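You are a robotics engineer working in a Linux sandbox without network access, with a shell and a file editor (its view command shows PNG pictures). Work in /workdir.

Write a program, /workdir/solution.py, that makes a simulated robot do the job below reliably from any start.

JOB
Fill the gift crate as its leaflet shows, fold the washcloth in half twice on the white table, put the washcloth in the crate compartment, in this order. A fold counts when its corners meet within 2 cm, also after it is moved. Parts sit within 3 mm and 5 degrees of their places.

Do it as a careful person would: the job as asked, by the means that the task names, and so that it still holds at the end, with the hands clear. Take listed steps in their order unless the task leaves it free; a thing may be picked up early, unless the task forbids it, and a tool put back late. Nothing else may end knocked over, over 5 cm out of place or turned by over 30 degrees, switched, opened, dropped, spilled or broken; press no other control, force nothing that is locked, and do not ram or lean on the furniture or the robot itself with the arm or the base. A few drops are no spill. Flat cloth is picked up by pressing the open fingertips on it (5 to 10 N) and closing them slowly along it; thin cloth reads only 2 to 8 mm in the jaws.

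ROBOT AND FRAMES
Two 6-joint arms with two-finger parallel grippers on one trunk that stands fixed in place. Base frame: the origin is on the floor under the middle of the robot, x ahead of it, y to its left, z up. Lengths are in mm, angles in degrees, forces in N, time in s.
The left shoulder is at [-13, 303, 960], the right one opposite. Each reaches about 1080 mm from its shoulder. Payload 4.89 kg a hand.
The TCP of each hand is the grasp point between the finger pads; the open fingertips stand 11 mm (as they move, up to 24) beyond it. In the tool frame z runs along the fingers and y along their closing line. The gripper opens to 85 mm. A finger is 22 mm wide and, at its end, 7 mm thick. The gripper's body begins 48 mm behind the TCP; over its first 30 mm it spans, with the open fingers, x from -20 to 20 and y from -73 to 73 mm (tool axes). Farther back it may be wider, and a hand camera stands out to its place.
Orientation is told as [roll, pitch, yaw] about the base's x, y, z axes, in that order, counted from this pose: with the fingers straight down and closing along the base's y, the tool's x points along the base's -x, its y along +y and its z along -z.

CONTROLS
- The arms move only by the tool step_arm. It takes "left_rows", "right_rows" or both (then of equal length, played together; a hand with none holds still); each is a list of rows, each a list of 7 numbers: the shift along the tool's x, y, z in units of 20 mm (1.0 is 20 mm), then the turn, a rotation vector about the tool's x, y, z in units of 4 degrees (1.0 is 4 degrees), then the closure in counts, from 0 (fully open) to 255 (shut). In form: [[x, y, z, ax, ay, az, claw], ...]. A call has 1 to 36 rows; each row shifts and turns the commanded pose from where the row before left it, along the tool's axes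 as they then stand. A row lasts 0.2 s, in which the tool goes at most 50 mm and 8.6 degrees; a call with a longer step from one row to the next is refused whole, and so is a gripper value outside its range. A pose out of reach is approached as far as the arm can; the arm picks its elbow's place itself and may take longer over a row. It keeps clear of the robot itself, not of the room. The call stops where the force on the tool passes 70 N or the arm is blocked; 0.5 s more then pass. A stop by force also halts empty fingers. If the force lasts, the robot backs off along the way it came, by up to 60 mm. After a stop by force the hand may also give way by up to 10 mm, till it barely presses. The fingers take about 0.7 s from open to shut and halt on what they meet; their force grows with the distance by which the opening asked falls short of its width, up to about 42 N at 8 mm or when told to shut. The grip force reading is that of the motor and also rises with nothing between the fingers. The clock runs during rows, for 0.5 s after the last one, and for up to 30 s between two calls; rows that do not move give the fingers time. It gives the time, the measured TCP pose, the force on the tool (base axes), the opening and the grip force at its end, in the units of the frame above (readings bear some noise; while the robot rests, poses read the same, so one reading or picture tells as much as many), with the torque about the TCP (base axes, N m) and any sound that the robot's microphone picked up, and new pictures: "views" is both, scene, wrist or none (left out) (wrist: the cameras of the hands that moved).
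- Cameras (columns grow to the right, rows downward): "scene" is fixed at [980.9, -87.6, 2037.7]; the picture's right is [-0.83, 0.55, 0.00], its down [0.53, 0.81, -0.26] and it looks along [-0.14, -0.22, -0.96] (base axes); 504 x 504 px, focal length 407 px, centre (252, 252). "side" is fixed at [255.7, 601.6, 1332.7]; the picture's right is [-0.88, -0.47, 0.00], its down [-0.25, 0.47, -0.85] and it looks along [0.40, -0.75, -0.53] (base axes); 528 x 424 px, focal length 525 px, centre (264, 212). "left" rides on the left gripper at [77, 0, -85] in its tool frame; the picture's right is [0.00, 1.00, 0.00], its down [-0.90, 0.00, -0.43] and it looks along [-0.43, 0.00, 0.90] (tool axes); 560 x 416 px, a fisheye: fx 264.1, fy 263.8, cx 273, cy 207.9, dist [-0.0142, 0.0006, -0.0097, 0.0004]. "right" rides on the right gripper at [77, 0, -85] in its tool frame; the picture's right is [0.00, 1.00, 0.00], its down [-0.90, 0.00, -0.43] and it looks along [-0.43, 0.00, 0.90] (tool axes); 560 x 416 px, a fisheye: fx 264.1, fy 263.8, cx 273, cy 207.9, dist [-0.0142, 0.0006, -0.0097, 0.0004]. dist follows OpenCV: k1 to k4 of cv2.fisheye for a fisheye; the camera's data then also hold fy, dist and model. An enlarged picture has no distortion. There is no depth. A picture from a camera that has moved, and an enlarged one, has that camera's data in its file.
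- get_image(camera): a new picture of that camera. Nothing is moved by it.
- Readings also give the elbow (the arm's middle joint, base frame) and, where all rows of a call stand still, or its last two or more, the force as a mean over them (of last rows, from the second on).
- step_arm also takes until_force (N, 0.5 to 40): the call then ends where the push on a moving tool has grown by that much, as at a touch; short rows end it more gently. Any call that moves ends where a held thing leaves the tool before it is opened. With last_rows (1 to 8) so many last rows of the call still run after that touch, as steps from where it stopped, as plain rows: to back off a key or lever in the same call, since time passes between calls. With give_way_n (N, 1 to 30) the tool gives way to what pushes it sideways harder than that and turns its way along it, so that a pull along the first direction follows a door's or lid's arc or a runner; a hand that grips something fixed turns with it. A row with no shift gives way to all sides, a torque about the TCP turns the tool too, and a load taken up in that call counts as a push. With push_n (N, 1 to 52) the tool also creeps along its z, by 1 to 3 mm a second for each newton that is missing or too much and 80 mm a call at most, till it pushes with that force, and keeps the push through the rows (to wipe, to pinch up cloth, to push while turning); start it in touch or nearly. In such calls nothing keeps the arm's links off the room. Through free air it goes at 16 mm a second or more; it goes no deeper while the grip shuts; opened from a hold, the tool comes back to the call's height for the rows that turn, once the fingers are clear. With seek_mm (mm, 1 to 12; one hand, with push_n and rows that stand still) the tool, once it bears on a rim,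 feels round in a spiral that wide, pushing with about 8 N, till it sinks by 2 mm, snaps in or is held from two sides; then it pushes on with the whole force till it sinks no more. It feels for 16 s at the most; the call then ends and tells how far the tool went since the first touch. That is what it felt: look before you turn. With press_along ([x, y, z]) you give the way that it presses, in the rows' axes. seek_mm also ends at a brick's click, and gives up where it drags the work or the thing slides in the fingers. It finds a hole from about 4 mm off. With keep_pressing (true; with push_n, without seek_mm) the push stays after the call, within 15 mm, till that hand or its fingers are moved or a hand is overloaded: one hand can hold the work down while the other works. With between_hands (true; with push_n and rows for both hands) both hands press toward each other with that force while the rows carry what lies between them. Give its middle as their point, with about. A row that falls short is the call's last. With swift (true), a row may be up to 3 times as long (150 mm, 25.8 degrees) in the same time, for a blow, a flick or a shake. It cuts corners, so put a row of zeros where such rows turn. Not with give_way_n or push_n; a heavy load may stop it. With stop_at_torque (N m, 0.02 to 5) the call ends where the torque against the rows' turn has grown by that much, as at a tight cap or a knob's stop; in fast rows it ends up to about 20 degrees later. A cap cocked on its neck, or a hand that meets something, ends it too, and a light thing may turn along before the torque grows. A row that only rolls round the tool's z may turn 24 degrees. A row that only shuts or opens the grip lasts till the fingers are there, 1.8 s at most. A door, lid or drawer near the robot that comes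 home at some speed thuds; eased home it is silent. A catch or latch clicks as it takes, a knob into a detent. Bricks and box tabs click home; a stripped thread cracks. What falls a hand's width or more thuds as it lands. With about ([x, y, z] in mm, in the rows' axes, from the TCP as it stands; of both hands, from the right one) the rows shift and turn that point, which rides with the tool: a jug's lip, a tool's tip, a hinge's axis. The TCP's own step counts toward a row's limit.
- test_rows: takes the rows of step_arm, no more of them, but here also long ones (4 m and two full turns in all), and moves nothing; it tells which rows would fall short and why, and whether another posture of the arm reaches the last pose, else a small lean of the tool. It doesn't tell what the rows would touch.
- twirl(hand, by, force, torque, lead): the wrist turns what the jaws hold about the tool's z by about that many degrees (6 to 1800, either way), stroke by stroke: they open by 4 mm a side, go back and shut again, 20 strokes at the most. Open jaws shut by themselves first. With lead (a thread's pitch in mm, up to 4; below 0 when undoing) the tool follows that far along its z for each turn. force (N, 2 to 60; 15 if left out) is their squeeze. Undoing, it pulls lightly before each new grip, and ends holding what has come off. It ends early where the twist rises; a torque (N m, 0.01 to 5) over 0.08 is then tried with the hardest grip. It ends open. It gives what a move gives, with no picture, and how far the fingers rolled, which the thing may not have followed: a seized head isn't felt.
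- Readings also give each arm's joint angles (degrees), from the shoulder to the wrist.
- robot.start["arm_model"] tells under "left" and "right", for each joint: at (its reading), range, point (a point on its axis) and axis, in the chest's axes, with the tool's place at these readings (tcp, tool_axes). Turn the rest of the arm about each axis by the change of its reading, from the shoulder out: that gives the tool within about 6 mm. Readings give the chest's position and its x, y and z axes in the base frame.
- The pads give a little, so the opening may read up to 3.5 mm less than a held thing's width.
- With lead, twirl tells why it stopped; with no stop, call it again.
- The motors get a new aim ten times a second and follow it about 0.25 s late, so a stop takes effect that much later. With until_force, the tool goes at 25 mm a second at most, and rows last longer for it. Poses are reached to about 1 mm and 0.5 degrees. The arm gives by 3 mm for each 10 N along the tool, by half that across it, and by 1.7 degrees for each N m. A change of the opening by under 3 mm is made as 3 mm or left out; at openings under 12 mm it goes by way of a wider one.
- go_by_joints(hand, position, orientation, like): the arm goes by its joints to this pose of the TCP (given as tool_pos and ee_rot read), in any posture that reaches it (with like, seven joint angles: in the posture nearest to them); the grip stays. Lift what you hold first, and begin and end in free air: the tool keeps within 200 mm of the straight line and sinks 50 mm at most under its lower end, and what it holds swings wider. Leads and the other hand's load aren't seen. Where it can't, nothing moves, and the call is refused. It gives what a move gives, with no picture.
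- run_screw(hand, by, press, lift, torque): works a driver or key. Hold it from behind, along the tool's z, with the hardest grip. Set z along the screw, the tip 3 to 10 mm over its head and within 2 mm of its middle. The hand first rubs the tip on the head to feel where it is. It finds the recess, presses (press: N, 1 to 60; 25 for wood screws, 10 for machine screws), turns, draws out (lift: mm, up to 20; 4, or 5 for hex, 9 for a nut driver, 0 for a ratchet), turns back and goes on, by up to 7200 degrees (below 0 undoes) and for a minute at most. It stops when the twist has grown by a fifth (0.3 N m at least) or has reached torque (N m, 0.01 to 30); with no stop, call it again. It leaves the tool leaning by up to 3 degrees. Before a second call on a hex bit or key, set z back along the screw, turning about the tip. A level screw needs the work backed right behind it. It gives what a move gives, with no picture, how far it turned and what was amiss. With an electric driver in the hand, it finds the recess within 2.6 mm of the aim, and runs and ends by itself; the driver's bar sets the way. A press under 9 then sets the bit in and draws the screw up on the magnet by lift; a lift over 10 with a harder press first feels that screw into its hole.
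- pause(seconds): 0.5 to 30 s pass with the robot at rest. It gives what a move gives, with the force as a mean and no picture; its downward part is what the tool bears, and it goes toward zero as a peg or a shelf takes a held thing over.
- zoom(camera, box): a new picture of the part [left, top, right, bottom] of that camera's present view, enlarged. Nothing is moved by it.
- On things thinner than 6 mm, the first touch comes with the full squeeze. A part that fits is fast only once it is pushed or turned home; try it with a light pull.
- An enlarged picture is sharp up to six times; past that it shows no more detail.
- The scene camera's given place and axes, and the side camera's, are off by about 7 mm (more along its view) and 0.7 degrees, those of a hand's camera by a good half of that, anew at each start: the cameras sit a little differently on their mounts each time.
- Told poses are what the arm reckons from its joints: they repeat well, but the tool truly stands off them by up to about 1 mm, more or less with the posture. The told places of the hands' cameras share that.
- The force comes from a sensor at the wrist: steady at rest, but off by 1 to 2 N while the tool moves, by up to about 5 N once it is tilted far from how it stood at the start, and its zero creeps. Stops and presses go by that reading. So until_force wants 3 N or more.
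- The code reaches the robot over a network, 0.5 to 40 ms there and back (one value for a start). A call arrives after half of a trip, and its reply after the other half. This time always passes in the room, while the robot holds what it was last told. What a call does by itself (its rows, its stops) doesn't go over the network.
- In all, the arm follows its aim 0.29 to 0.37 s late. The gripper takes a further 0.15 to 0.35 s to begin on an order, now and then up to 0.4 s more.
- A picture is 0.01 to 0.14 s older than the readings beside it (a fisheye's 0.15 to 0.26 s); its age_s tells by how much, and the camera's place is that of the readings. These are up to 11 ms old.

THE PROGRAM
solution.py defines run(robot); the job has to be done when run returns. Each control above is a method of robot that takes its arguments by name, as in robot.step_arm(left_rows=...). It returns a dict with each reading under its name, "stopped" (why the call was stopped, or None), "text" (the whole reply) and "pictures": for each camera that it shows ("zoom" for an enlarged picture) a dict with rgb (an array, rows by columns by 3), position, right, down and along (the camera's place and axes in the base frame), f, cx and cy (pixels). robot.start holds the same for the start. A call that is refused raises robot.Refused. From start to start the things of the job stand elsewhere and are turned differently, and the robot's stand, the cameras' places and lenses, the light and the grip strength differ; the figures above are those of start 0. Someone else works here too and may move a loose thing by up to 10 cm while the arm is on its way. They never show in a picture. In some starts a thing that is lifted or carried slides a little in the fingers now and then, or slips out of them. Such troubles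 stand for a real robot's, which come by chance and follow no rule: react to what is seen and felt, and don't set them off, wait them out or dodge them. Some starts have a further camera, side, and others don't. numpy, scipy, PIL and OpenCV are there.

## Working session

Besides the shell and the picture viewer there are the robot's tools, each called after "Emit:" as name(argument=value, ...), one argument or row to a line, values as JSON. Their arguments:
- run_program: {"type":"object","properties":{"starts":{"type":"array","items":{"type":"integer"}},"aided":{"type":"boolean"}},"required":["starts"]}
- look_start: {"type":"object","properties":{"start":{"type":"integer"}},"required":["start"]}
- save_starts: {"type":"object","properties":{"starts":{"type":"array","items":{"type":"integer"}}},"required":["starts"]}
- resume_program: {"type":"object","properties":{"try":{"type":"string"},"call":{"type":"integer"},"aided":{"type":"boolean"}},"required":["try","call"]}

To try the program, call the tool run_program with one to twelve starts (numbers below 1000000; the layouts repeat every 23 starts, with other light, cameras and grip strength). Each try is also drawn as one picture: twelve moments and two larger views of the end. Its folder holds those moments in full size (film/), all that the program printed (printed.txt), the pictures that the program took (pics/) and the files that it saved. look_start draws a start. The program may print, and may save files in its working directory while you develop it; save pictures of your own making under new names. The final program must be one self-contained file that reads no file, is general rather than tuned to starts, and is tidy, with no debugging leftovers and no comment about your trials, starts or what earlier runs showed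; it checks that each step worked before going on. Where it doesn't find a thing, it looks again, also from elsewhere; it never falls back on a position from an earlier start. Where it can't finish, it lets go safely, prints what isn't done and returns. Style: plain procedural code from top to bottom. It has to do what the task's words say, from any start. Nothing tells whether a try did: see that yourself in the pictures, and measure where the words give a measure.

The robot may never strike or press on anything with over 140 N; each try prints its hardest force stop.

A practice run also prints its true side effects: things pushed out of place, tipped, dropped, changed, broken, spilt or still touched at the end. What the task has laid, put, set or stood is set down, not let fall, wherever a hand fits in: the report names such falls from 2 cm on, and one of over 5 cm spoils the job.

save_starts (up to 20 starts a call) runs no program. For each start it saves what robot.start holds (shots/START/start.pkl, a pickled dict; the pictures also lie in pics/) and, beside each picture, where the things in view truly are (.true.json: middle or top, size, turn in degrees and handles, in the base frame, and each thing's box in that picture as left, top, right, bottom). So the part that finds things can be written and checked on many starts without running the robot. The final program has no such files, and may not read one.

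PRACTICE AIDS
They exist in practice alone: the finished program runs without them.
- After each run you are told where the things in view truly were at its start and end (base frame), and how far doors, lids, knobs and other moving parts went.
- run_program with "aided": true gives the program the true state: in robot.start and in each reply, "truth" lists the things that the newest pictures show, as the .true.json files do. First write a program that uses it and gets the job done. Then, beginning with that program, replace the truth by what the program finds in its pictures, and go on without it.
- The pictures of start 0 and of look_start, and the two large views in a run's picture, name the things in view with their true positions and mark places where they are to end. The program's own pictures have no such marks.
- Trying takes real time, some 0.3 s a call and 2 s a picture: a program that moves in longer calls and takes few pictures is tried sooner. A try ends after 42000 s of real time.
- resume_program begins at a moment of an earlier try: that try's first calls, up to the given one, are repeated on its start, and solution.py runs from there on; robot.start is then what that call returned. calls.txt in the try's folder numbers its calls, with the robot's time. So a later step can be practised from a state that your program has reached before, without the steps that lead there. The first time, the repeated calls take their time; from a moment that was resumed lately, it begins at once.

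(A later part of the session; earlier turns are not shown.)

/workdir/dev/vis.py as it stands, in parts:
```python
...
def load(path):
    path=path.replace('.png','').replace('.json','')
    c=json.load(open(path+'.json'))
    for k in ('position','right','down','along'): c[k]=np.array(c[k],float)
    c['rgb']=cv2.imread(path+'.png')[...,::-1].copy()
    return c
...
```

```bash
cd /workdir/dev; cat p/h_clothsee.py p/i_cloth.py
```

```text
# ---------------------------------------------------------------- seeing the cloth

def outline_of(view, height):
    """The cloth's outline at that height over the table: counter-clockwise, with a point each millimetre."""
    grid, share = plan_view(view, 'cloth', world['crate'][:3, 3] + [-60, 300, 0], (300, 450), height, 1)
    mask = cv2.morphologyEx(np.uint8(cv2.GaussianBlur(share, (0, 0), 1) > 0.5), cv2.MORPH_OPEN, np.ones((5, 5)))
    contours = [each for each in cv2.findContours(mask, cv2.RETR_EXTERNAL, cv2.CHAIN_APPROX_NONE)[0] if cv2.contourArea(each) > 2000]
    if not contours:
        return None
    points = grid[0, 0, :2] + max(contours, key=cv2.contourArea)[::-1, 0]
    points = gaussian_filter1d(points, 1.5, axis=0, mode='wrap')
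    length = np.cumsum(np.linalg.norm(points - np.roll(points, 1, axis=0), axis=1))
    along = np.arange(0, length[-1])
    return np.column_stack([*(np.interp(along, length, each, period=length[-1]) for each in points.T), 0 * along + TABLE + height])


def straight(points):
    """The line through a run of points: its middle, its direction, and how far the points stray from it."""
    middle = points.mean(0)
    way = np.linalg.svd(points - middle, full_matrices=False)[2][0]
    return middle, way * np.sign(way @ (points[-1] - points[0])), np.std(np.cross(points - middle, way)[:, 2])


def corners_of(view):
    """The corners of the cloth's outline, with the edges toward either hand and a merit for being square and flat."""
    outline = outline_of(view, 4)
    if outline is None:
        return []
    ahead, behind = (unit(np.roll(outline, shift, axis=0) - outline) for shift in (-14, 14))
    sharpness = np.where(np.cross(ahead, behind)[:, 2] > 0, (ahead * behind).sum(1), -1)
    corners = []
    for index in np.flatnonzero((sharpness > -0.6) & (sharpness == maximum_filter1d(sharpness, 25, mode='wrap'))):
        runs = [outline.take(index + sign * np.arange(5, 29), axis=0, mode='wrap') for sign in (1, -1)]
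        (a, right, stray), (b, left, other_stray) = map(straight, runs)
        beside = np.vstack([runs[0] - 6 * left, runs[1] - 6 * right])
        if np.cross(right, left)[2] < 0.5 or not in_sight(view, beside).all():
            continue
        point = a + right * np.cross(b - a, left)[2] / np.cross(right, left)[2]
        inside = point + np.mgrid[6:42:2, 6:42:2].T @ np.array([right, left])
        shade = np.log(sample(view['tones'], project(view, inside))[..., 0])
        flaws = [abs(right @ left) * 2, stray + other_stray, np.linalg.norm(point - outline[index]) / 5, 25 * np.hypot(*np.gradient(shade)).mean()]
        corners.append({'point': point, 'left': left, 'right': right, 'merit': -sum(flaws), 'outline': outline})
    return corners


def corner_near(view, point, span):
    """The best corner within span of a point, if there is a fair one."""
    near = [each for each in corners_of(view) if np.linalg.norm(each['point'] - point) < span and each['merit'] > -5]
    return max(near, key=lambda each: each['merit'] - np.linalg.norm(each['point'] - point) / 15, default=None)


def best_pair(rights, lefts):
    """The two corners, for the right and the left hand, that are most likely the ends of one edge."""
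    def merit(pair):
        right, left = pair
        length = np.linalg.norm(left['point'] - right['point'])
        way = (left['point'] - right['point']) / length
        bulge = np.cross(way, left['outline'] - left['point'])[:, 2].max()
        return (right['merit'] + left['merit'] + 3 * (right['left'] - left['right']) @ way + 4 * way[1]
                - max(180 - length, length - CLOTH, 0) / 10 - bulge / 12)

    pairs = [(right, left) for right in rights for left in lefts if np.linalg.norm(right['point'] - left['point']) > 120]
    return max(pairs, key=merit, default=None)


def oblong_of(view, height):
    """The rectangle round the cloth: its pose with x pointing away from the robot, its size, and how well it is filled."""
    outline = outline_of(view, height)
    if outline is None:
        return None, np.zeros(2), 0.0
    yaw = wrapped(cv2.minAreaRect(np.float32(outline[:, :2]))[2], 90)
    pose = placed([*outline[:, :2].mean(0), TABLE], (0, 0, yaw))
    local = carried(np.linalg.inv(pose), outline)[:, :2]
    low, high = local.min(0), local.max(0)
    return pose @ placed([*(low + high) / 2, 0]), high - low, cv2.contourArea(np.float32(local)) / np.prod(high - low)


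def open_corner(view, pose, size, side):
    """Where the open side of the doubled cloth meets its left (1) or right (-1) end, if that is to be seen."""
    outline = outline_of(view, 6)
    if outline is None:
        return None
    outline = outline[in_sight(view, outline - 5 * pose[:3, 0] + 5 * side * pose[:3, 1])]
    x, y = (carried(np.linalg.inv(pose), outline)[:, :2] * [1, -side] + size / 2).T
    on_side, on_end = x[(np.abs(y - 36) < 18) & (np.abs(x) < 25)], y[(np.abs(x - 28) < 18) & (np.abs(y) < 25)]
    if min(len(on_side), len(on_end)) < 12:
        return None
    return carried(pose, [np.median(on_side) - size[0] / 2, side * (size[1] / 2 - np.median(on_end)), 0])

# ---------------------------------------------------------------- handling the cloth

def work_place():
    """The point on the table's front edge behind which the cloth is folded."""
    return np.array([table['front'], world['crate'][1, 3] + 365, TABLE])


def in_reach(hand, point, yaw, roll=0, width=0):
    """The pose with the fingertips on the point that is in reach and leans least."""
    for tilt in sorted(range(-40, 41, 5), key=abs):
        pose = tip_pose(point, yaw, roll, tilt, width)
        if reachable(hand, pose) and reachable(hand, pose + 90 * RISE):
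            return pose + RISE * (11 * abs(np.sin(np.radians(tilt))) + (width / 2 + 7) * abs(np.sin(np.radians(roll))))
    return None


def tips(hand):
    return carried(measured(hand), UP * tip_length(0))


def has_cloth(*hands, least=1.5):
    return all(jaws[hand] == 0 and now[hand + '_grip_width'] > least for hand in hands)


def pinch(robot, hand, pose, width, drift=0):
    """Presses the open fingertips on the cloth, shuts them slowly, shifting by drift as they go, and lifts a little."""
    move(robot, {hand: pose + 30 * RISE}, step=20, width=width)
    idle = now[hand + '_force'][2]
    move(robot, {hand: pose + 3 * RISE}, step=14)
    slide = measured(hand)[:3, :3].T @ toward(pose[3] + 90) * drift / 8 / 20
    rows = [[0, 0, 0, 0, 0, 0, closure(width)]] * 3
    rows += [[*map(float, slide), 0, 0, 0, closure(each)] for each in np.linspace(width, 10, 9)[1:]]
    rows += [[0, 0, 0, 0, 0, 0, closure(0)]] * 4
    jaws[hand] = 0
    now.update(robot.step_arm(**{hand + '_rows': rows}, push_n=max(2, 7 + idle), press_along=downward(hand)))
    LOG('pinched', hand, tips(hand) - [0, 0, 740], 'tilt', pose[5], 'yaw %.0f' % pose[3], now[hand + '_grip_width'], now['stopped'] or '')
    move(robot, {hand: here(hand) + 20 * RISE}, step=10)


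def let_go(robot, hands, width):
    grip(robot, hands, width)
    risen = {hand: here(hand) + 25 * RISE for hand in hands}
    move(robot, risen, step=12)
    move(robot, {hand: pose + RISE * max(0, 865 - pose[2]) for hand, pose in risen.items()})


def park(robot, hand):
    go_over(robot, hand, np.array([480, work_place()[1] + 330 * SIDE[hand], 1000, -30 * SIDE[hand], 0, 0]), width=85)


def cloth_view(robot, ahead, left, distance):
    return look_at(robot, 'right', work_place() + [ahead, left, 0], 0, distance)


# ---------------------------------------------------------------- the first fold

def corner_grip(hand, corner):
    """The pose for pinching a corner, with the outer finger beside the edge toward the other hand."""
    edge = wrapped(heading(corner['left' if hand == 'right' else 'right']) + 90 * SIDE[hand]) - 90 * SIDE[hand]
    point = corner['point'] + 15 * toward(edge) + 17 * toward(edge + 90 * SIDE[hand]) + 2 * UP
    poses = (in_reach(hand, point, edge + turn, 0, 44) for turn in (0, 10, -10, 20, -20, 30, -30))
    return next((pose for pose in poses if pose is not None), None)


def within_reach(hand, corners):
    return [corner for corner in corners if corner_grip(hand, corner) is not None]


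def take_corner(robot, hand, corner):
    """Looks at a corner from close by and pinches it. Tells whether the hand holds it."""
    for _ in range(3):
        pose = corner_grip(hand, corner)
        if pose is None or not go_over(robot, hand, pose + 75 * RISE, level=840, width=70):
            return False
        expected, corner = corner['point'], corner_near(look(robot, hand), corner['point'], 45)
        if corner is None:
            return False
        LOG('corner', hand, CERR(corner['point']), 'merit %.1f' % corner['merit'], 'moved %.0f' % np.linalg.norm(corner['point'] - expected))
        pose = corner_grip(hand, corner)
        if pose is not None and np.linalg.norm(corner['point'] - expected) < 20:
            pinch(robot, hand, pose, 44)
            if has_cloth(hand):
                return True
    return False


def take_edge(robot, view):
    """Takes two neighbouring corners, one in each hand. Slack between them is drawn out before the second is taken."""
    corners = corners_of(view)
    pair = best_pair(within_reach('right', corners), corners)
    if pair is None or not take_corner(robot, 'right', pair[0]):
        return False
    way = pair[1]['point'] - pair[0]['point']
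    slack = CLOTH - np.linalg.norm(way)
    if slack > 20:
        move(robot, {'right': tip_pose(tips('right') - unit(way) * slack, aim['right'][3], 0, 25)}, step=15)
        view = look_at(robot, 'left', pair[1]['point'] - 30 * unit(way), -60, 230)
        held = {'point': tips('right') - 15 * unit(way), 'left': unit(way), 'merit': 0}
        pair = best_pair([held], within_reach('left', corners_of(view)))
        CLOG('pulled')
    return pair is not None and take_corner(robot, 'left', pair[1]) and has_cloth('right')


def both_at(point, span, lean=0, turn=0):
    """Poses of both hands that hold an edge level across a point, leaning forward."""
    return {hand: tip_pose(point + span / 2 * toward(turn + 90 * SIDE[hand]), turn - 90 * SIDE[hand], SIDE[hand] * lean) for hand in HANDS}


def draw_flat(robot):
    """Hangs the cloth by the held edge and draws it over the table's front edge, so that it lies flat behind the hands.

    Gives the span between the hands.
    """
    front, span = work_place(), CLOTH - 33
    narrow = np.clip(np.linalg.norm(tips('left') - tips('right')) - 10, 200, span - 10)
    raised = {hand: here(hand) + [-20, 0, 60, 0, 0, 0] for hand in HANDS}
    move(robot, raised, both_at(front + [20, 0, 230], narrow), both_at(front + [-50, 0, 260], narrow), step=30)
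    if not move(robot, both_at(front + [-50, 0, 260], span), step=5, until_force=5):
        span = np.clip(np.linalg.norm(tips('left') - tips('right')) - 8, narrow, span)
    LOG('span %.0f' % span, now['left_force'], now['right_force'])
    legs = [both_at(front + [x, 0, z], span, lean) for x, z, lean in ((-50, 50, 0), (40, 40, 10), (262, 25, 33))]
    if not move(robot, *legs, step=25):
        move(robot, legs[-1], step=25)
    return span


def fold_back(robot, span):
    """Brings the held edge back onto the corners that lie near the table's front, or lays it out again if they do not."""
    front = work_place()
    move(robot, both_at(front + [205, 0, 65], span, 25), both_at(front + [150, 0, 100], span, 10), step=20)
    left, right = (corner_near(look(robot, hand), front + [35, SIDE[hand] * CLOTH / 2, 4], 60) for hand in HANDS)
    CLOG('top of arc')
    edge = np.zeros(3) if None in (left, right) else left['point'] - right['point']
    if abs(np.linalg.norm(edge) - CLOTH) > 18 or not has_cloth(*HANDS) or FORCE('arc'):
        move(robot, both_at(front + [262, 0, 25], span, 33), step=20)
        return False
    LOG('free corners', CERR(left['point']), CERR(right['point']), 'length %.0f' % np.linalg.norm(edge))
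    turn = heading(edge) - 90
    end = right['point'] + edge / 2 + V['back'] * toward(turn) - V['shear'] * unit(edge) + V['z1'] * UP
    return move(robot, both_at(end + [30, 0, 38], span, 0, turn), both_at(end, span, 0, turn), step=15)


def fold_forward(robot, view):
    """Spreads the cloth and folds its far side onto its near side. A corner that finds no partner is drawn aside."""
    done = take_edge(robot, view)
    if done:
        span = draw_flat(robot)
        done = has_cloth(*HANDS) and fold_back(robot, span)
    elif has_cloth('right'):
        move(robot, {'right': tip_pose(work_place() + [70, -110, 25], 30, 0, 10)}, step=15)
    let_go(robot, HANDS, 50)
    park(robot, 'left')
    return done


# ---------------------------------------------------------------- the second fold

def fold_across(robot, hand, pose, size):
    """Folds the left end of the doubled cloth onto its right end. Tells whether the hand held both layers all the way."""
    yaw = heading(pose[:, 0])

    def inset(corner, left, up):
        return corner + pose[:3, :3] @ [60, left, up]

    above = in_reach(hand, inset(carried(pose, [-size[0] / 2, size[1] / 2, 0]), -21, 8), yaw, -10, 50)
    if above is None or not go_over(robot, hand, above + 70 * RISE, width=50):
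        return False
    corner = open_corner(look(robot, hand), pose, size, 1)
    grasp = None if corner is None else in_reach(hand, inset(corner, -17, 8), yaw, -10, 50)
    if grasp is None:
        return False
    pinch(robot, hand, grasp, 50, -20)
    if not has_cloth(hand, least=5.5):
        move(robot, {hand: grasp}, step=10)
        return False

    def arc(corner, *points):
        start, end = inset(carried(pose, [-size[0] / 2, size[1] / 2, 0]), -21, 8), inset(corner, V['short'], 26) + V['fx'] * pose[:3, 0]
        return [{hand: tip_pose(start + share * (end - start) + rise * UP, yaw, roll, grasp[5])} for share, rise, roll in points]

    corner = carried(pose, [-size[0] / 2, -size[1] / 2, 0])
    move(robot, *arc(corner, (0.3, 63, -5), (0.6, 87, 0), (0.75, 66, 0)), step=18)
    seen = open_corner(look(robot, hand), pose, size, -1)
    CLOG('arc2'); LOG('seen', None if seen is None else seen - corner, None if seen is None else CERR(seen))
    return move(robot, *arc(corner if seen is None else seen, (0.85, 46, 0), (1, 0, 0)), step=18) and has_cloth(hand)


def cloth_shape(robot):
    """Looks at the cloth on the table. Gives the view, its rectangle's pose and size, and how often it is folded."""
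    view = cloth_view(robot, 200, 80, 340)
    pose, size, fill = oblong_of(view, 8)
    if fill > 0.8 and size[0] < 175 and size[1] < 310:
        view = look_at(robot, 'right', pose[:3, 3], 0, 260)
        pose, size, fill = oblong_of(view, 8)
    halved = 125 < size[0] < 170 and fill > 0.82
    LOG('oblong', size, '%.2f' % fill); CLOG('SHAPE')
    return view, pose, size, 2 if halved and 125 < size[1] < 175 else 1 if halved and 265 < size[1] < 310 else 0


def fold_cloth(robot):
    """Goes on from whatever shape the cloth has till it lies folded twice."""
    for _ in range(8):
        view, pose, size, folds = cloth_shape(robot)
        if folds == 2:
            return pose, size
        if folds == 0:
            fold_forward(robot, view)
            continue
        hand = 'right' if work_place()[1] < 0 else 'left'
        if hand == 'left':
            park(robot, 'right')
        fold_across(robot, hand, pose, size)
        let_go(robot, [hand], 40)
        park(robot, 'left')
    raise RuntimeError('the washcloth does not come to lie folded twice')


# ---------------------------------------------------------------- carrying the folded cloth

def push_out(robot, pose, size):
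    """Pushes the folded cloth till its open side stands out over the table's front edge. Gives where, along that edge."""
    for _ in range(4):
        overhang = table['front'] + size[0] / 2 - pose[0, 3]
        LOG('overhang %.0f' % overhang, size); CLOG('PUSHED')
        if overhang > 23:
            return pose[1, 3]
        first = in_reach('right', carried(pose, [size[0] / 2 + 30, 0, 2]), heading(pose[:, 0]), 0, 85)
        if first is None or not go_over(robot, 'right', first + 45 * RISE, width=85):
            break
        last = first + [overhang - V['over'] - 23, pose[1, 3] - first[1], 0, -first[3], 0, 0]
        move(robot, *[{'right': each} for each in (first, last, last + [10, 0, 10, 0, 0, 0], last + [10, 0, 60, 0, 0, 0])], step=10)
        pose, size, fill = oblong_of(look_at(robot, 'right', np.array([table['front'] + 10, pose[1, 3], TABLE]), 0, 220), 12)
        if fill < 0.7:
            break
    return None


def scoop_pose(point, lean, width, turn=0):
    """The pose of the right hand, pointing forward with one finger over the other, that has the lower pad's tip at the point."""
    pose = tip_pose(point, 90 + turn, -lean, 0, width)
    return pose - [*frame(pose)[:3, 1] * width / 2, 0, 0, 0]


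def clamp(robot, y):
    """Gets the lower finger under the overhanging side of the cloth and shuts on all its layers."""
    def at(x, z, lean, width):
        return {'right': scoop_pose(np.array([table['front'] + x, y, TABLE + z]), lean, width)}

    if not go_over(robot, 'right', at(-80, -38, 80, 85)['right'], level=900, width=85):
        return False
    move(robot, at(-9, -38, 80, 85), at(-7, 3, 80, 85), step=14)
    move(robot, at(-7, 3, 80, 45), step=5, width=45)
    move(robot, at(-3, 8, V['cl'], 45), step=5)
    for width in (33, 21, 0):
        move(robot, at(-3, 8, V['cl'], max(width, 10)), step=3, width=width)
    grip(robot, ['right'], 0)
    CLOG('clamped'); LOG('width', now['right_grip_width'], now['right_force'])
    return has_cloth('right', least=5.5)


def unclamp(robot):
    """Opens the upper finger, draws the lower one out from under the cloth, and rises."""
    back = np.array([*measured('right')[:3, 2], 0, 0, 0])
    loose = here('right') - [*measured('right')[:3, 1] * 13, 0, 0, 0] + 1.5 * back
    move(robot, {'right': loose}, step=4, width=36)
    move(robot, {'right': loose - 45 * back}, {'right': loose - 60 * back + 60 * RISE}, step=8)


def lay_in(robot, goal):
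    """Lifts the clamped cloth and lays it down, beginning at the far side of the goal. Tells whether it was held all the way."""
    way = [{'right': scoop_pose(carried(goal, [x, 0, z]), V['rl'], 10, heading(goal[:, 0]))} for x, z in ((55, 195), (55, 125), (32, 88), (-13, 52), (-36, 24))]
    start = here('right')
    return (move(robot, {'right': start + [35, 0, 70, 0, 0, 0]}, {'right': start + [85, 0, 185, 0, 0, 0]}, step=20)
            and move(robot, way[0], step=25) and has_cloth('right') and move(robot, *way[1:], step=10))


def in_compartment(robot):
    """Looks whether the cloth lies folded between the compartment's walls."""
    view = look_at(robot, 'right', carried(world['crate'], [0, 80, 20]), 0, 240)
    track_crate(view)
    pose, size, fill = oblong_of(view, 22)
    CLOG('END'); LOG('oblong', size, '%.2f' % fill)
    if fill < 0.75 or size.min() < 125 or size.max() > 180:
        return False
    x, y, _ = carried(np.linalg.inv(world['crate']), outline_of(view, 22)).T
    LOG('extent', x.min().round(), x.max().round(), y.min().round(), y.max().round())
    return np.abs(x).max() < 99 and -20 < y.min() and y.max() < 179


def put_cloth(robot):
    for _ in range(3):
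        y = push_out(robot, *fold_cloth(robot))
        if y is None:
            continue
        lifted = clamp(robot, y + V['dy'])
        if lifted:
            lay_in(robot, world['crate'] @ placed([0, 78 + V['dy'], 6]))
        unclamp(robot)
        if lifted and in_compartment(robot):
            return
    raise RuntimeError('the washcloth does not lie folded in the compartment')
```

```bash
cd /workdir/dev; cat p/dbg.py p/dbg2.py x4.py x2.py; cat off.py; cat ed.py; cat drops.py; cat sh.sh
```

```text
import os, re, time, pickle
_LOG = open('log.txt', 'w')
np.set_printoptions(suppress=True, precision=1, linewidth=250)
def LOG(*a): print('%.1f' % now.get('clock', 0), *a, file=_LOG, flush=True)
_F = {}
def FORCE(k):
    if _F.pop(k, 0): LOG('FORCED', k); return True
    return False
def START(): return int(re.findall(r'start(\d+)', os.getcwd())[0])
def TRUE(r, name): return next((t for t in r.get('truth', []) if name in t['name']), None)
_TN = {'dish': 'dish', 'soap': 'honey', 'jar': 'jar', 'tablet': 'tablet', 'vial': 'vial', 'crate': 'gift crate'}
def TR(name, pose):
    t = TRUE(now, _TN[name])
    if t is None: return ''
    c = pose[:3, 3] + pose[:3, 2] * SIZE[name][2] / 2
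    return 'ERR %s %s tilt %s' % ((c - t['centre']).round(1), '' if name in DRUMS else round(wrapped(heading(pose[:, 0]) - t['yaw'], 180), 1), t.get('tilt'))

def NOISE(): return ' '.join('!!' + l[:110] for l in now.get('text', '').split('\n') if re.search('sound|reach|heard|thud|left the', l))
def INHAND(name):
    t = TRUE(now, _TN[name])
    return '' if t is None else 'TRUE in tool %s tilt %s' % (carried(np.linalg.inv(measured('right')), t['centre']), t.get('tilt'))

def OWN():
    t = TRUE(now, 'washcloth')
    return None if t is None else np.array(t['own_corners'])
def CERR(p):
    o = OWN()
    if o is None: return ''
    i = np.linalg.norm((o - p)[:, :2], axis=1).argmin(); return 'c%d %s' % (i, (p - o[i]).round(1))
_ORD = [0, 1, 2, 3]
def ORDER(o, tag):
    if tag == 'top of arc':
        low = sorted(np.argsort(o[:, 2])[:2], key=lambda i: o[i, 1]); high = sorted(np.argsort(o[:, 2])[2:], key=lambda i: o[i, 1])
        _ORD[:] = [low[0], high[0], high[1], low[1]]
    return _ORD
def CLOG(tag):
    o = OWN()
    if o is None: return LOG('CLOTH', tag, 'unseen')
    o = o[ORDER(o, tag)]
    D = o[:, None] - o[None]; t = TRUE(now, 'washcloth')
    LOG('CLOTH', tag, (o[0] - [table['front'], world['crate'][1, 3], 740]).astype(int).tolist(), (o[1:] - o[0]).astype(int).tolist(), 'max2d %.0f 3d %.0f' % (np.linalg.norm(D[..., :2], axis=2).max(), np.linalg.norm(D, axis=2).max()), 'open', t['lies_open'], 'top', t['top_z'] - 740)
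def TRC(pose):
    t = TRUE(now, 'gift crate')
    return '' if t is None else 'true %s %s' % (t.get('centre', t.get('top')), t.get('yaw'))
_look = look
_n = [0]
def look(robot, name, *a, **k):
    v = _look(robot, name, *a, **k)
    _n[0] += 1
    os.makedirs('v', exist_ok=True)
    raw = {q: v[q] for q in v if q not in ('tones', 'hue', 'strength', 'red', 'tensor', 'rgb')}
    raw['png'] = cv2.imencode('.png', v['rgb'])[1]
    pickle.dump((raw, {q: now[q] for q in now if q != 'pictures'}, dict(world), dict(mount), dict(white)), open('v/%03d.pkl' % _n[0], 'wb'))
    LOG('look', _n[0], name)
    return v
K = START() % 23
V = dict(back=(26.5, 24)[K // 2 % 2], shear=(6, 8)[K // 3 % 2], z1=(15, 19)[K % 2], short=47.5, fx=1.5, over=33, cl=45, rl=40, dy=-12)
if K % 6 < 3: _F[('arc', 'left', 'slip')[K % 6]] = 1
_tc, _mv = take_corner, move
def take_corner(robot, hand, corner):
    return False if hand == 'left' and FORCE('left') else _tc(robot, hand, corner)
def move(robot, *legs, **o):
    if o.get('until_force') == 5 and len(legs[0]) == 2 and FORCE('slip'): grip(robot, ['left'], 30)
    return _mv(robot, *legs, **o)
def run(robot):
    now.update(robot.start); aim.update({h: pose_of(measured(h)) for h in HANDS}); jaws.update(left=85, right=85)
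    LOG('V', V)
    go_over(robot, 'left', np.array([480, 220, 1080, 0, 0, 0.0]))
    survey(robot)
    for name in SIZE:
        try:
            if world[name][1, 3] > world['crate'][1, 3] + 90 and (name != 'soap' or 'dish' in seated): put_part(robot, name)
        except RuntimeError as e: LOG('FAILED', e)
    go_over(robot, 'right', np.array([500, world['crate'][1, 3] - 100, 950, 0, 0, 0]))
    view = look_at(robot, 'left', world['crate'][:3, 3] + [0, 100, 0], -45, 350)
    find_fingers(view); LOG('left calibrated', calibrate(view, [view], 0.01))
    park(robot, 'left')
    try: put_cloth(robot)
    except RuntimeError as e: LOG('FAILED', e)
def run(robot):
    now.update(robot.start); aim.update({h: pose_of(measured(h)) for h in HANDS}); jaws.update(left=85, right=85)
    go_over(robot, 'left', np.array([480, 220, 1080, 0, 0, 0.0]))
    try:
        survey(robot)
        for name in SIZE: put_part(robot, name)
    except RuntimeError as e:
        print('FAILED', e); LOG('FAILED', e)
import sys, pickle, json, glob, os
sys.path.insert(0,'/workdir/dev')
from vis import grid
_src=''.join(open('/workdir/dev/p/'+f).read() for f in sorted(os.listdir('/workdir/dev/p')) if f[1]=='_')
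open('/tmp/_all.py','w').write(_src)
exec(compile(_src,'/tmp/_all.py','exec'))
np.set_printoptions(suppress=True, precision=2, linewidth=220)
def LOG(*a): pass
def truths(k):
    T={}
    for f in glob.glob(f'/workdir/shots/{k%23}/pics/*.true.json'):
        for t in json.load(open(f))['things']: T[t['name']]=t
    return T
def views9(k):
    V=pickle.load(open(f'/workdir/runs/009_start{k}/views.pkl','rb')); out={}
    for n,v in V.items():
        h='left' if n.startswith('cloth') else 'right'
        base=V[n.replace('z','')]
        now[h+'_tool_pos']=base[2][:3,3]; now[h+'_ee_rot']=Rotation.from_matrix(base[2][:3,:3]@DOWN).as_euler('xyz',degrees=True); now[h+'_grip_width']=85.3
        out[n]=view_of(v[0],h); out[n]['truth']=base[1]
    return out
def draw(view, pts, col=(255,0,0), s=2, im=None):
    im=cv2.resize(view['rgb'],None,fx=s,fy=s,interpolation=cv2.INTER_CUBIC) if im is None else im
    for u in project(view,pts): cv2.circle(im,(int((u[0]+.5)*s),int((u[1]+.5)*s)),1,col,-1)
    return im
def TR(*a): return ''
NOISE=INHAND=TRC=CERR=CLOG=TR
_last=[None]
def recall(run, n):
    if _last[0]!=run:
        _last[0]=run; wood.clear()
        for i in (1,2): _recall(run,i)
    return _recall(run,n)
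def _recall(run, n):
    raw, nw, w, m, wh = pickle.load(open(f'/workdir/runs/{run}/v/{n:03d}.pkl','rb'))
    for d,s in ((now,nw),(world,w),(mount,m),(white,wh)): d.clear(); d.update(s)
    table['front']=w['crate'][0,3]-245 if 'crate' in w else 0
    raw=dict(raw); raw['rgb']=cv2.imdecode(raw.pop('png'),1)
    v=view_of(raw,raw['name']); return v
TN={'dish':'bamboo soap dish','soap':'honey soap','jar':'bath salts jar','tablet':'pink bath tablet','vial':'bath oil vial'}
def true_pose(t,n): return placed(np.array(t['centre'])-[0,0,SIZE[n][2]//2],(0,0,t['yaw']))
def allviews(pat):
    for f in sorted(glob.glob(f'/workdir/runs/{pat}/v/*.pkl')):
        run,i=f.split('/')[3],int(f[-7:-4]); yield run,i,recall(run,i)
def cloth_true():
    return next((t for t in now.get('truth',[]) if t['name']=='washcloth'),None)
def top_view(v,c,half=170,z=744,s=1.0):
    g=np.arange(-half,half,1/s); X,Y=np.meshgrid(c[0]-g,c[1]-g,indexing='ij')
    im=sample(v['rgb'],project(v,np.stack([X,Y,X*0+z],-1))).copy()
    return im,(lambda p:(int((c[1]-p[1]+half)*s),int((c[0]-p[0]+half)*s)))
def sheet(ims,cols,out='/tmp/c.png'):
    ims=list(ims)
    while len(ims)%cols: ims.append(ims[0]*0)
    cv2.imwrite(out,np.vstack([np.hstack(ims[i:i+cols]) for i in range(0,len(ims),cols)])[...,::-1])
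def mark(im,uv,v,t=None):
    for k in corners_of(v):
        for e,col in (('left',(0,0,255)),('right',(255,255,0))): cv2.line(im,uv(k['point']),uv(k['point']+30*k[e]),col,1)
        cv2.putText(im,'%.1f'%-k['merit'],uv(k['point']-14*(k['left']+k['right'])),0,0.45,(0,0,0))
    for i,p in enumerate(t['own_corners'] if t else []): cv2.circle(im,uv(p),3,(255,0,0),1)
import re
def looks(run,pat,back=0):
    out=[];last=[]
    for l in open(f'/workdir/runs/{run}/log.txt'):
        if ' look ' in l: last.append(int(l.split()[2]))
        if re.search(pat,l): out.append(last[-1-back])
    return out
def sub(f,a,b,c=1):
    s=open(f).read(); assert a in s,(f,a); open(f,'w').write(s.replace(a,b) if c==0 else s.replace(a,b,c))
def redef(f,name,new):
    import re
    s=open(f).read(); m=re.search(r'^def %s\(.*?(?=^def |^# ---|\Z)'%name,s,re.S|re.M); assert m,name
    open(f,'w').write((s[:m.start()]+(new.strip('\n')+'\n\n\n' if new else '')+s[m.end():]).rstrip('\n')+'\n')
exec(open('/workdir/dev/off.py').read())
import re
def cases():
    for f in sorted(glob.glob('/workdir/runs/013_*/log.txt')):
        run=f.split('/')[3]; ns=[]
        for l in open(f):
            if ' look ' in l: ns.append(int(l.split()[2]))
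            if ' DROP ' in l: at=np.array(l.split('[')[1].split(']')[0].split(),float)
            if ' DROPPED ' in l and '{' in l: yield run,l.split()[2],ns[-3:],at,eval(l[l.index('{'):])
def crop(v,im,c,s=1,h=70):
    u=((project(v,np.array(c))+.5)*s).astype(int); im=np.pad(im,((200*s,200*s),(200*s,200*s),(0,0))); u+=200*s
    return im[u[1]-h*s:u[1]+h*s,u[0]-h*s:u[0]+h*s]
#!/bin/bash
# sh.sh run from-pattern n [exclude]
sed 's/np.float64//g' /workdir/runs/$1/log.txt | awk "/$2/{f=1} f" | grep -vE "${4:-move \[|look|track crate|grip }" | head -${3:-20} | cut -c1-${5:-175}
```

View /workdir/start0/pics/000_scene.png

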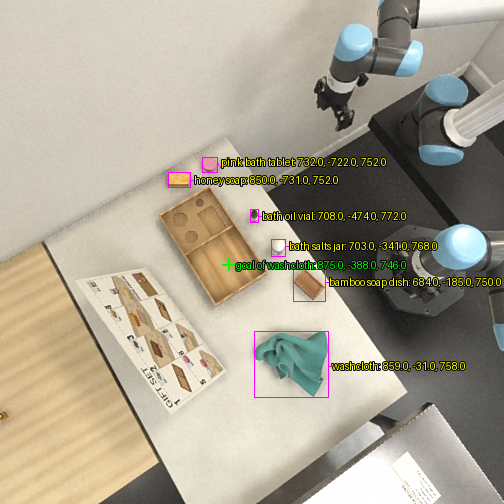

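View /workdir/start0/pics/000_side.png

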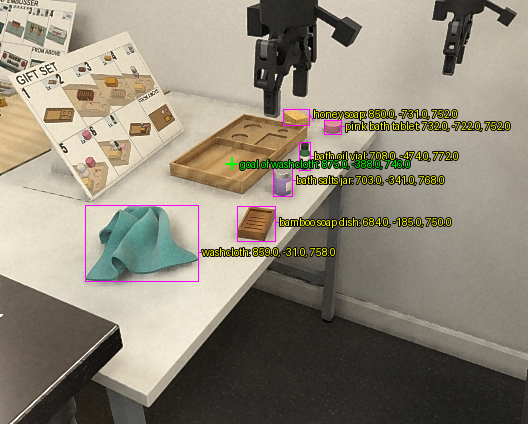

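```bash
cd /workdir/dev; cat an1.py | head -30; for r in $(ls ../runs | grep ^017); do echo "== $r $(grep -m1 ' V ' ../runs/$r/log.txt | cut -c1-60)"; grep -E "CLOTH (SHAPE|END|clamped|PUSHED)" ../runs/$r/log.txt | uniq -f3 | tail -6 | cut -c1-130; done 2>&1 | cut -c1-140
```

```text
exec(open('/workdir/dev/off.py').read())
import ast
def CL(run,tag,i=0):
    L=[l.replace('np.float64','') for l in open(f'/workdir/runs/{run}/log.txt') if 'CLOTH '+tag in l]
    if len(L)<=i or 'unseen' in L[i]: return None
    m=re.search(r'(\[[-\d, ]+\]) (\[\[.*?\]\])',L[i]); b=np.array(ast.literal_eval(m[1])); return np.vstack([b,b+np.array(ast.literal_eval(m[2]))])
def front_of(run):
    l=[l for l in open(f'/workdir/runs/{run}/log.txt') if ' front ' in l][0]; return float(l.split()[2])
if __name__=='__main__':
  for run in sorted(glob.glob('/workdir/runs/01[56]_*')):
    run=os.path.basename(run)
    f1,h2,f2=CL(run,'FOLD1'),CL(run,'held2'),CL(run,'FOLD2')
    if h2 is None or f2 is None: continue
    v=recall(run,looks(run,'CLOTH held2')[0]); hand=v['name']
    O=np.array([world['crate'][0,3]+front_of(run),world['crate'][1,3],740])
    T=carried(v['tool'],UP*24)-O
    lines=open(f'/workdir/runs/{run}/log.txt').read().split('CLOTH FOLD1')[1]
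    m=re.search(r'pinched \w+ \[(.*?)\] tilt (\S+) yaw (\S+) (\S+)',lines); P=np.array(m[1].split(),float)-O*[1,1,0]
    yaw=float(m[3]); R=placed([0,0,0],(0,0,-yaw))[:3,:3]
    r=lambda a:np.round(R@a).astype(int).tolist()
    print(run[2:].replace('_start','-').ljust(5),hand[0],m[2],m[4],'pre',r(f1[2]-P)[:2],r(f1[3]-P)[:2],'held',r(h2[2]-T),r(h2[3]-T),'B',r(h2[0]-T)[:2],r(h2[1]-T)[:2],'after A',r(f2[2]-T)[:2],r(f2[3]-T)[:2],'B',r(f2[0]-T)[:2],r(f2[1]-T)[:2])
== 017_start46 0.0 V {'back': 26.5, 'shear': 6, 'z1': 15, 'short': 47.5, 'f
115.8 CLOTH SHAPE [297, 476, 3] [[38, -95, 0], [-191, -46, 0], [-47, 94, 0]] max2d 234 3d 234 open 0.36 top 60.0
178.1 CLOTH SHAPE [34, 227, 4] [[220, -2, 11], [215, 274, 13], [-1, 277, 1]] max2d 356 3d 356 open 0.89 top 23.0
235.2 CLOTH SHAPE [23, 228, 3] [[1, -3, 6], [5, 271, 4], [9, 276, 0]] max2d 279 3d 279 open 0.52 top 19.0
263.2 CLOTH SHAPE [22, 228, 3] [[0, -4, 6], [0, -9, 16], [4, 6, 21]] max2d 16 3d 22 open 0.28 top 36.0
273.8 CLOTH PUSHED [-16, 226, -11] [[-5, -4, 9], [-9, -9, 29], [-5, 6, 33]] max2d 16 3d 34 open 0.28 top 35.0
== 017_start47 0.0 V {'back': 26.5, 'shear': 6, 'z1': 19, 'short': 47.5, 'f
307.0 CLOTH SHAPE [-18, 227, 4] [[12, -5, 5], [5, -6, 20], [6, 7, 24]] max2d 13 3d 26 open 0.27 top 35.0
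317.7 CLOTH PUSHED [-20, 227, 3] [[13, -5, 6], [6, -5, 21], [7, 7, 25]] max2d 14 3d 27 open 0.27 top 35.0
327.7 CLOTH PUSHED [-20, 227, 3] [[13, -5, 6], [6, -5, 21], [7, 7, 25]] max2d 14 3d 27 open 0.27 top 34.0
337.8 CLOTH PUSHED [-20, 227, 3] [[13, -5, 6], [6, -5, 21], [7, 7, 25]] max2d 14 3d 27 open 0.27 top 35.0
354.8 CLOTH SHAPE [-20, 227, 3] [[13, -5, 6], [6, -5, 21], [7, 7, 25]] max2d 14 3d 27 open 0.27 top 34.0
365.6 CLOTH PUSHED [-20, 227, 3] [[13, -5, 6], [6, -5, 21], [7, 7, 25]] max2d 14 3d 27 open 0.27 top 35.0
== 017_start48 0.0 V {'back': 24, 'shear': 6, 'z1': 15, 'short': 47.5, 'fx'
74.4 CLOTH SHAPE [299, 457, 10] [[-11, -92, -7], [-203, 49, -7], [-21, 112, -6]] max2d 238 3d 238 open 0.35 top 56.0
129.3 CLOTH SHAPE [-48, 323, -34] [[123, -192, 37], [346, -84, 57], [94, -103, 43]] max2d 356 3d 361 open 0.51 top 26.0
== 017_start49 0.0 V {'back': 24, 'shear': 8, 'z1': 19, 'short': 47.5, 'fx'
35.4 CLOTH SHAPE [308, 404, 3] [[-34, -91, 0], [-217, 93, 0], [-1, 128, 0]] max2d 260 3d 260 open 0.43 top 61.0
100.2 CLOTH SHAPE [21, 247, 3] [[4, -10, 7], [22, 260, 5], [32, 274, 1]] max2d 285 3d 285 open 0.52 top 20.0
137.6 CLOTH SHAPE [23, 240, 3] [[0, -10, 6], [0, -13, 18], [9, 1, 22]] max2d 17 3d 24 open 0.28 top 30.0
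148.9 CLOTH PUSHED [-14, 232, -4] [[-2, -8, 6], [-3, -12, 23], [4, 3, 29]] max2d 17 3d 29 open 0.27 top 30.0
168.6 CLOTH clamped [-23, 236, 9] [[-3, -9, 7], [3, -15, 21], [13, 3, 31]] max2d 21 3d 34 open 0.27 top 41.0
188.8 CLOTH END [186, 17, 9] [[11, -14, 6], [6, -16, 15], [4, 1, 20]] max2d 18 3d 23 open 0.27 top 40.0
== 017_start50 0.0 V {'back': 26.5, 'shear': 8, 'z1': 15, 'short': 47.5, 'f
105.7 CLOTH SHAPE [239, 448, 3] [[25, -105, 0], [-196, 7, 1], [-2, 99, 1]] max2d 248 3d 248 open 0.4 top 68.0
171.3 CLOTH SHAPE [26, 235, 3] [[7, -10, 8], [8, 265, 8], [10, 276, 3]] max2d 286 3d 286 open 0.52 top 23.0
207.2 CLOTH SHAPE [23, 233, 3] [[0, -9, 5], [-1, -13, 14], [3, 0, 22]] max2d 14 3d 22 open 0.27 top 33.0
218.3 CLOTH PUSHED [-22, 232, -9] [[-3, -9, 5], [-7, -12, 20], [-5, 1, 29]] max2d 14 3d 29 open 0.27 top 32.0
239.4 CLOTH clamped [-24, 235, 14] [[-3, -11, 5], [3, -15, 18], [10, 0, 28]] max2d 17 3d 30 open 0.27 top 43.0
260.2 CLOTH END [190, 19, 9] [[3, -12, 5], [4, -16, 14], [3, 0, 21]] max2d 16 3d 22 open 0.29 top 32.0
== 017_start51 0.0 V {'back': 26.5, 'shear': 8, 'z1': 19, 'short': 47.5, 'f
68.3 CLOTH SHAPE [255, 416, 3] [[0, -101, 0], [-208, 32, 0], [-31, 95, 1]] max2d 247 3d 247 open 0.36 top 61.0
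135.4 CLOTH SHAPE [30, 231, 3] [[7, -11, 7], [-2, 261, 4], [7, 275, 2]] max2d 286 3d 286 open 0.52 top 21.0
172.3 CLOTH SHAPE [28, 232, 3] [[0, -12, 5], [4, -15, 15], [12, -4, 23]] max2d 16 3d 26 open 0.28 top 34.0
183.8 CLOTH PUSHED [-22, 227, -6] [[-2, -11, 6], [-1, -15, 22], [7, -3, 32]] max2d 15 3d 33 open 0.27 top 33.0
205.2 CLOTH clamped [-24, 229, 13] [[-2, -12, 3], [6, -17, 17], [13, -3, 24]] max2d 18 3d 27 open 0.27 top 42.0
225.1 CLOTH END [186, 17, 9] [[5, -14, 5], [7, -17, 15], [7, -2, 22]] max2d 18 3d 24 open 0.28 top 33.0
== 017_start52 0.0 V {'back': 24, 'shear': 6, 'z1': 15, 'short': 47.5, 'fx'
129.3 CLOTH SHAPE [37, 228, 5] [[221, -6, 10], [217, 270, 12], [1, 275, 0]] max2d 357 3d 357 open 0.89 top 23.0
186.5 CLOTH SHAPE [19, 227, 3] [[2, -9, 6], [2, 264, 1], [14, 275, 0]] max2d 284 3d 284 open 0.52 top 21.0
224.8 CLOTH SHAPE [17, 228, 3] [[2, -9, 5], [6, -12, 15], [17, -5, 21]] max2d 18 3d 27 open 0.28 top 33.0
236.7 CLOTH PUSHED [-14, 225, -10] [[-3, -9, 10], [-2, -12, 29], [9, -5, 34]] max2d 13 3d 36 open 0.25 top 33.0
256.5 CLOTH clamped [-26, 230, 10] [[0, -12, 3], [8, -16, 15], [17, -6, 21]] max2d 18 3d 28 open 0.25 top 37.0
276.9 CLOTH END [181, 23, 10] [[12, -17, -1], [16, -21, 10], [17, -11, 18]] max2d 26 3d 28 open 0.27 top 42.0
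== 017_start53 0.0 V {'back': 24, 'shear': 6, 'z1': 19, 'short': 47.5, 'fx'
137.0 CLOTH SHAPE [312, 446, 4] [[-13, -181, -1], [-279, -199, -1], [-247, 54, 0]] max2d 343 3d 343 open 0.76 top 35.0
195.2 CLOTH SHAPE [34, 222, 4] [[-15, 2, -1], [-13, 265, 0], [-1, 276, -1]] max2d 276 3d 276 open 0.52 top 21.0
224.4 CLOTH SHAPE [35, 219, 3] [[-18, -1, 0], [-12, -7, 17], [-2, 10, 22]] max2d 20 3d 29 open 0.27 top 45.0
235.4 CLOTH PUSHED [9, 211, 3] [[-16, -2, -5], [-12, -8, 16], [-3, 9, 22]] max2d 19 3d 32 open 0.26 top 47.0
284.1 CLOTH PUSHED [3, 210, 3] [[-15, -2, -7], [-12, -8, 15], [-3, 9, 22]] max2d 19 3d 33 open 0.27 top 47.0
331.8 CLOTH PUSHED [1, 210, 3] [[-14, -2, -7], [-12, -8, 15], [-2, 9, 22]] max2d 20 3d 33 open 0.27 top 47.0
== 017_start54 0.0 V {'back': 26.5, 'shear': 6, 'z1': 15, 'short': 47.5, 'f
67.7 CLOTH SHAPE [293, 497, 6] [[39, -91, -3], [-218, -81, -3], [-94, 77, -2]] max2d 257 3d 257 open 0.39 top 58.0
121.6 CLOTH SHAPE [-27, 269, -71] [[58, -44, 74], [324, -35, 92], [79, -74, 93]] max2d 326 3d 339 open 0.42 top 34.0
== 017_start55 0.0 V {'back': 26.5, 'shear': 8, 'z1': 19, 'short': 47.5, 'f
79.6 CLOTH SHAPE [322, 469, 3] [[25, -75, 8], [-210, -42, 1], [-52, 80, 1]] max2d 237 3d 237 open 0.35 top 65.0
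142.1 CLOTH SHAPE [28, 231, 3] [[5, -9, 8], [0, 265, 4], [9, 276, 0]] max2d 285 3d 285 open 0.52 top 21.0
177.6 CLOTH SHAPE [27, 232, 3] [[0, -10, 6], [2, -13, 18], [10, 1, 24]] max2d 16 3d 26 open 0.28 top 32.0
188.4 CLOTH PUSHED [-21, 229, -11] [[-3, -10, 6], [-6, -13, 25], [1, 2, 38]] max2d 17 3d 38 open 0.26 top 32.0
208.4 CLOTH clamped [-26, 232, 13] [[-3, -10, 6], [5, -16, 17], [12, 0, 25]] max2d 18 3d 28 open 0.25 top 42.0
228.6 CLOTH END [186, 17, 9] [[2, -12, 5], [5, -14, 16], [6, 3, 22]] max2d 17 3d 23 open 0.27 top 33.0
== 017_start56 0.0 V {'back': 24, 'shear': 8, 'z1': 15, 'short': 47.5, 'fx'
72.1 CLOTH SHAPE [354, 430, 7] [[18, -70, 7], [-222, -42, -3], [-58, 90, -3]] max2d 242 3d 242 open 0.36 top 66.0
137.4 CLOTH SHAPE [26, 234, 3] [[8, -11, 8], [0, 262, 3], [11, 276, 1]] max2d 287 3d 287 open 0.52 top 22.0
164.7 CLOTH SHAPE [23, 237, 3] [[1, -11, 5], [4, -14, 18], [15, -4, 24]] max2d 16 3d 29 open 0.28 top 34.0
175.1 CLOTH PUSHED [-22, 231, -9] [[-3, -10, 6], [-3, -14, 24], [7, -3, 37]] max2d 15 3d 38 open 0.28 top 33.0
195.7 CLOTH clamped [-27, 236, 11] [[-2, -13, 4], [8, -19, 19], [15, -6, 25]] max2d 21 3d 30 open 0.25 top 43.0
215.7 CLOTH END [187, 17, 9] [[2, -13, 5], [5, -16, 15], [6, -3, 21]] max2d 17 3d 22 open 0.27 top 35.0
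== 017_start57 0.0 V {'back': 24, 'shear': 8, 'z1': 19, 'short': 47.5, 'fx'
102.5 CLOTH SHAPE [317, 454, 3] [[40, -89, 0], [-202, -62, 0], [-104, 84, 0]] max2d 244 3d 244 open 0.37 top 49.0
166.5 CLOTH SHAPE [23, 232, 4] [[9, -11, 16], [1, 255, 3], [13, 274, 0]] max2d 285 3d 285 open 0.52 top 25.0
195.8 CLOTH SHAPE [24, 230, 4] [[9, -10, 14], [6, 2, 30], [18, 12, 30]] max2d 24 3d 37 open 0.27 top 40.0
206.5 CLOTH PUSHED [-26, 232, -1] [[7, -10, 18], [5, 2, 34], [17, 11, 34]] max2d 23 3d 40 open 0.27 top 40.0
226.1 CLOTH clamped [-25, 236, 12] [[3, -12, 3], [8, -3, 27], [19, 6, 24]] max2d 24 3d 32 open 0.25 top 43.0
246.6 CLOTH END [182, 18, 9] [[11, -16, 4], [5, -2, 16], [16, 7, 22]] max2d 24 3d 30 open 0.28 top 43.0
```

```bash
cd /workdir/dev; python3 -c "
import pickle
s=pickle.load(open('/workdir/shots/0/start.pkl','rb'))
for j in s['arm_model']['right']['joints'] if 'joints' in s['arm_model']['right'] else s['arm_model']['right'].items(): print(j)
print({k:v for k,v in s['arm_model']['right'].items() if k!='joints'})
"; grep -h "joint 4" ../runs/017*/log.txt | head -5 | cut -c1-330
```

```text
('at', [-39.21, -18.32, 0.0, 123.15, 104.87, 90.02, -39.18])
('range', [[-170.0, 170.0], [-95.0, 112.0], [0.0, 0.0], [2.0, 164.0], [-66.0, 273.0], [-170.0, 170.0], [-175.0, 175.0]])
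('point', [[60.0, -420.0, 0.0], [147.2, -313.1, 0.0], [147.2, -313.1, 0.0], [-39.1, -330.1, 403.5], [254.5, -569.7, 303.1], [334.8, -471.3, 303.1], [412.3, -534.6, 203.2]])
('axis', [[0.0, 0.0, 1.0], [0.6322, 0.7748, 0.0], [0.0, 0.0, 0.0], [0.6322, 0.7748, 0.0], [-0.6322, -0.7748, 0.0], [-0.7748, 0.6322, -0.0005], [0.0002, -0.0006, -1.0]])
('slides', [False, False, False, False, False, False, False])
('tcp', [412.4, -534.6, 61.1])
('tool_axes', [[-1.0, 0.0005, -0.0002], [0.0005, 1.0, -0.0006], [0.0002, -0.0006, -1.0]])
{'at': [-39.21, -18.32, 0.0, 123.15, 104.87, 90.02, -39.18], 'range': [[-170.0, 170.0], [-95.0, 112.0], [0.0, 0.0], [2.0, 164.0], [-66.0, 273.0], [-170.0, 170.0], [-175.0, 175.0]], 'point': [[60.0, -420.0, 0.0], [147.2, -313.1, 0.0], [147.2, -313.1, 0.0], [-39.1, -330.1, 403.5], [254.5, -569.7, 303.1], [334.8, -471.3, 303.1], [412.3, -534.6, 203.2]], 'axis': [[0.0, 0.0, 1.0], [0.6322, 0.7748, 0.0], [0.0, 0.0, 0.0], [0.6322, 0.7748, 0.0], [-0.6322, -0.7748, 0.0], [-0.7748, 0.6322, -0.0005], [0.0002, -0.0006, -1.0]], 'slides': [False, False, False, False, False, False, False], 'tcp': [412.4, -534.6, 61.1], 'tool_axes': [[-1.0, 0.0005, -0.0002], [0.0005, 1.0, -0.0006], [0.0002, -0.0006, -1.0]]}
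281.4 move [('r', [536.6, -186.4, 745.8, 90.0, -80.0, 0.0], [1.4, 1.5, 70.4, -0.2, 0.4, -0.0], [0.0, -0.3, 1.1], [-0.01, 0.16, 0.07], 85.2)]  ASTRAY !!right hand out of reach, approached as far as the arm can: row 6 (row 6: joint 4 at its end (1 is at the shoul
284.9 move [('r', [482.8, -184.7, 899.5, 89.8, -79.6, -0.0], [38.0, 0.7, -65.9, 0.0, 0.0, 0.0], [1.1, 0.4, 0.2], [-0.01, 0.06, -0.06], 36.4)]  ASTRAY !!right hand out of reach, approached as far as the arm can: row 4 (row 4: joint 4 at its end (1 is at the shoul
300.6 move [('r', [536.6, -186.3, 745.8, 90.0, -80.0, 0.0], [1.0, 1.4, 70.6, 0.6, 0.2, -0.6], [0.3, -0.4, 0.9], [-0.01, 0.13, 0.09], 85.2)]  ASTRAY !!right hand out of reach, approached as far as the arm can: row 6 (row 6: joint 4 at its end (1 is at the shoul
304.2 move [('r', [482.3, -184.9, 899.6, 90.6, -79.8, -0.6], [38.3, 1.6, -65.8, -0.4, 0.7, 0.0], [-0.5, 0.1, 0.7], [-0.01, 0.08, -0.01], 36.4)]  ASTRAY !!right hand out of reach, approached as far as the arm can: row 4 (row 4: joint 4 at its end (1 is at the shoul
319.9 move [('r', [536.6, -185.9, 745.8, 90.0, -80.0, 0.0], [2.1, 2.7, 63.1, -0.2, 0.9, -0.0], [-0.6, -0.2, 1.4], [-0.01, 0.19, 0.04], 85.2)]  ASTRAY !!right hand out of reach, approached as far as the arm can: row 7 (row 7: joint 4 at its end (1 is at the shoul
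```

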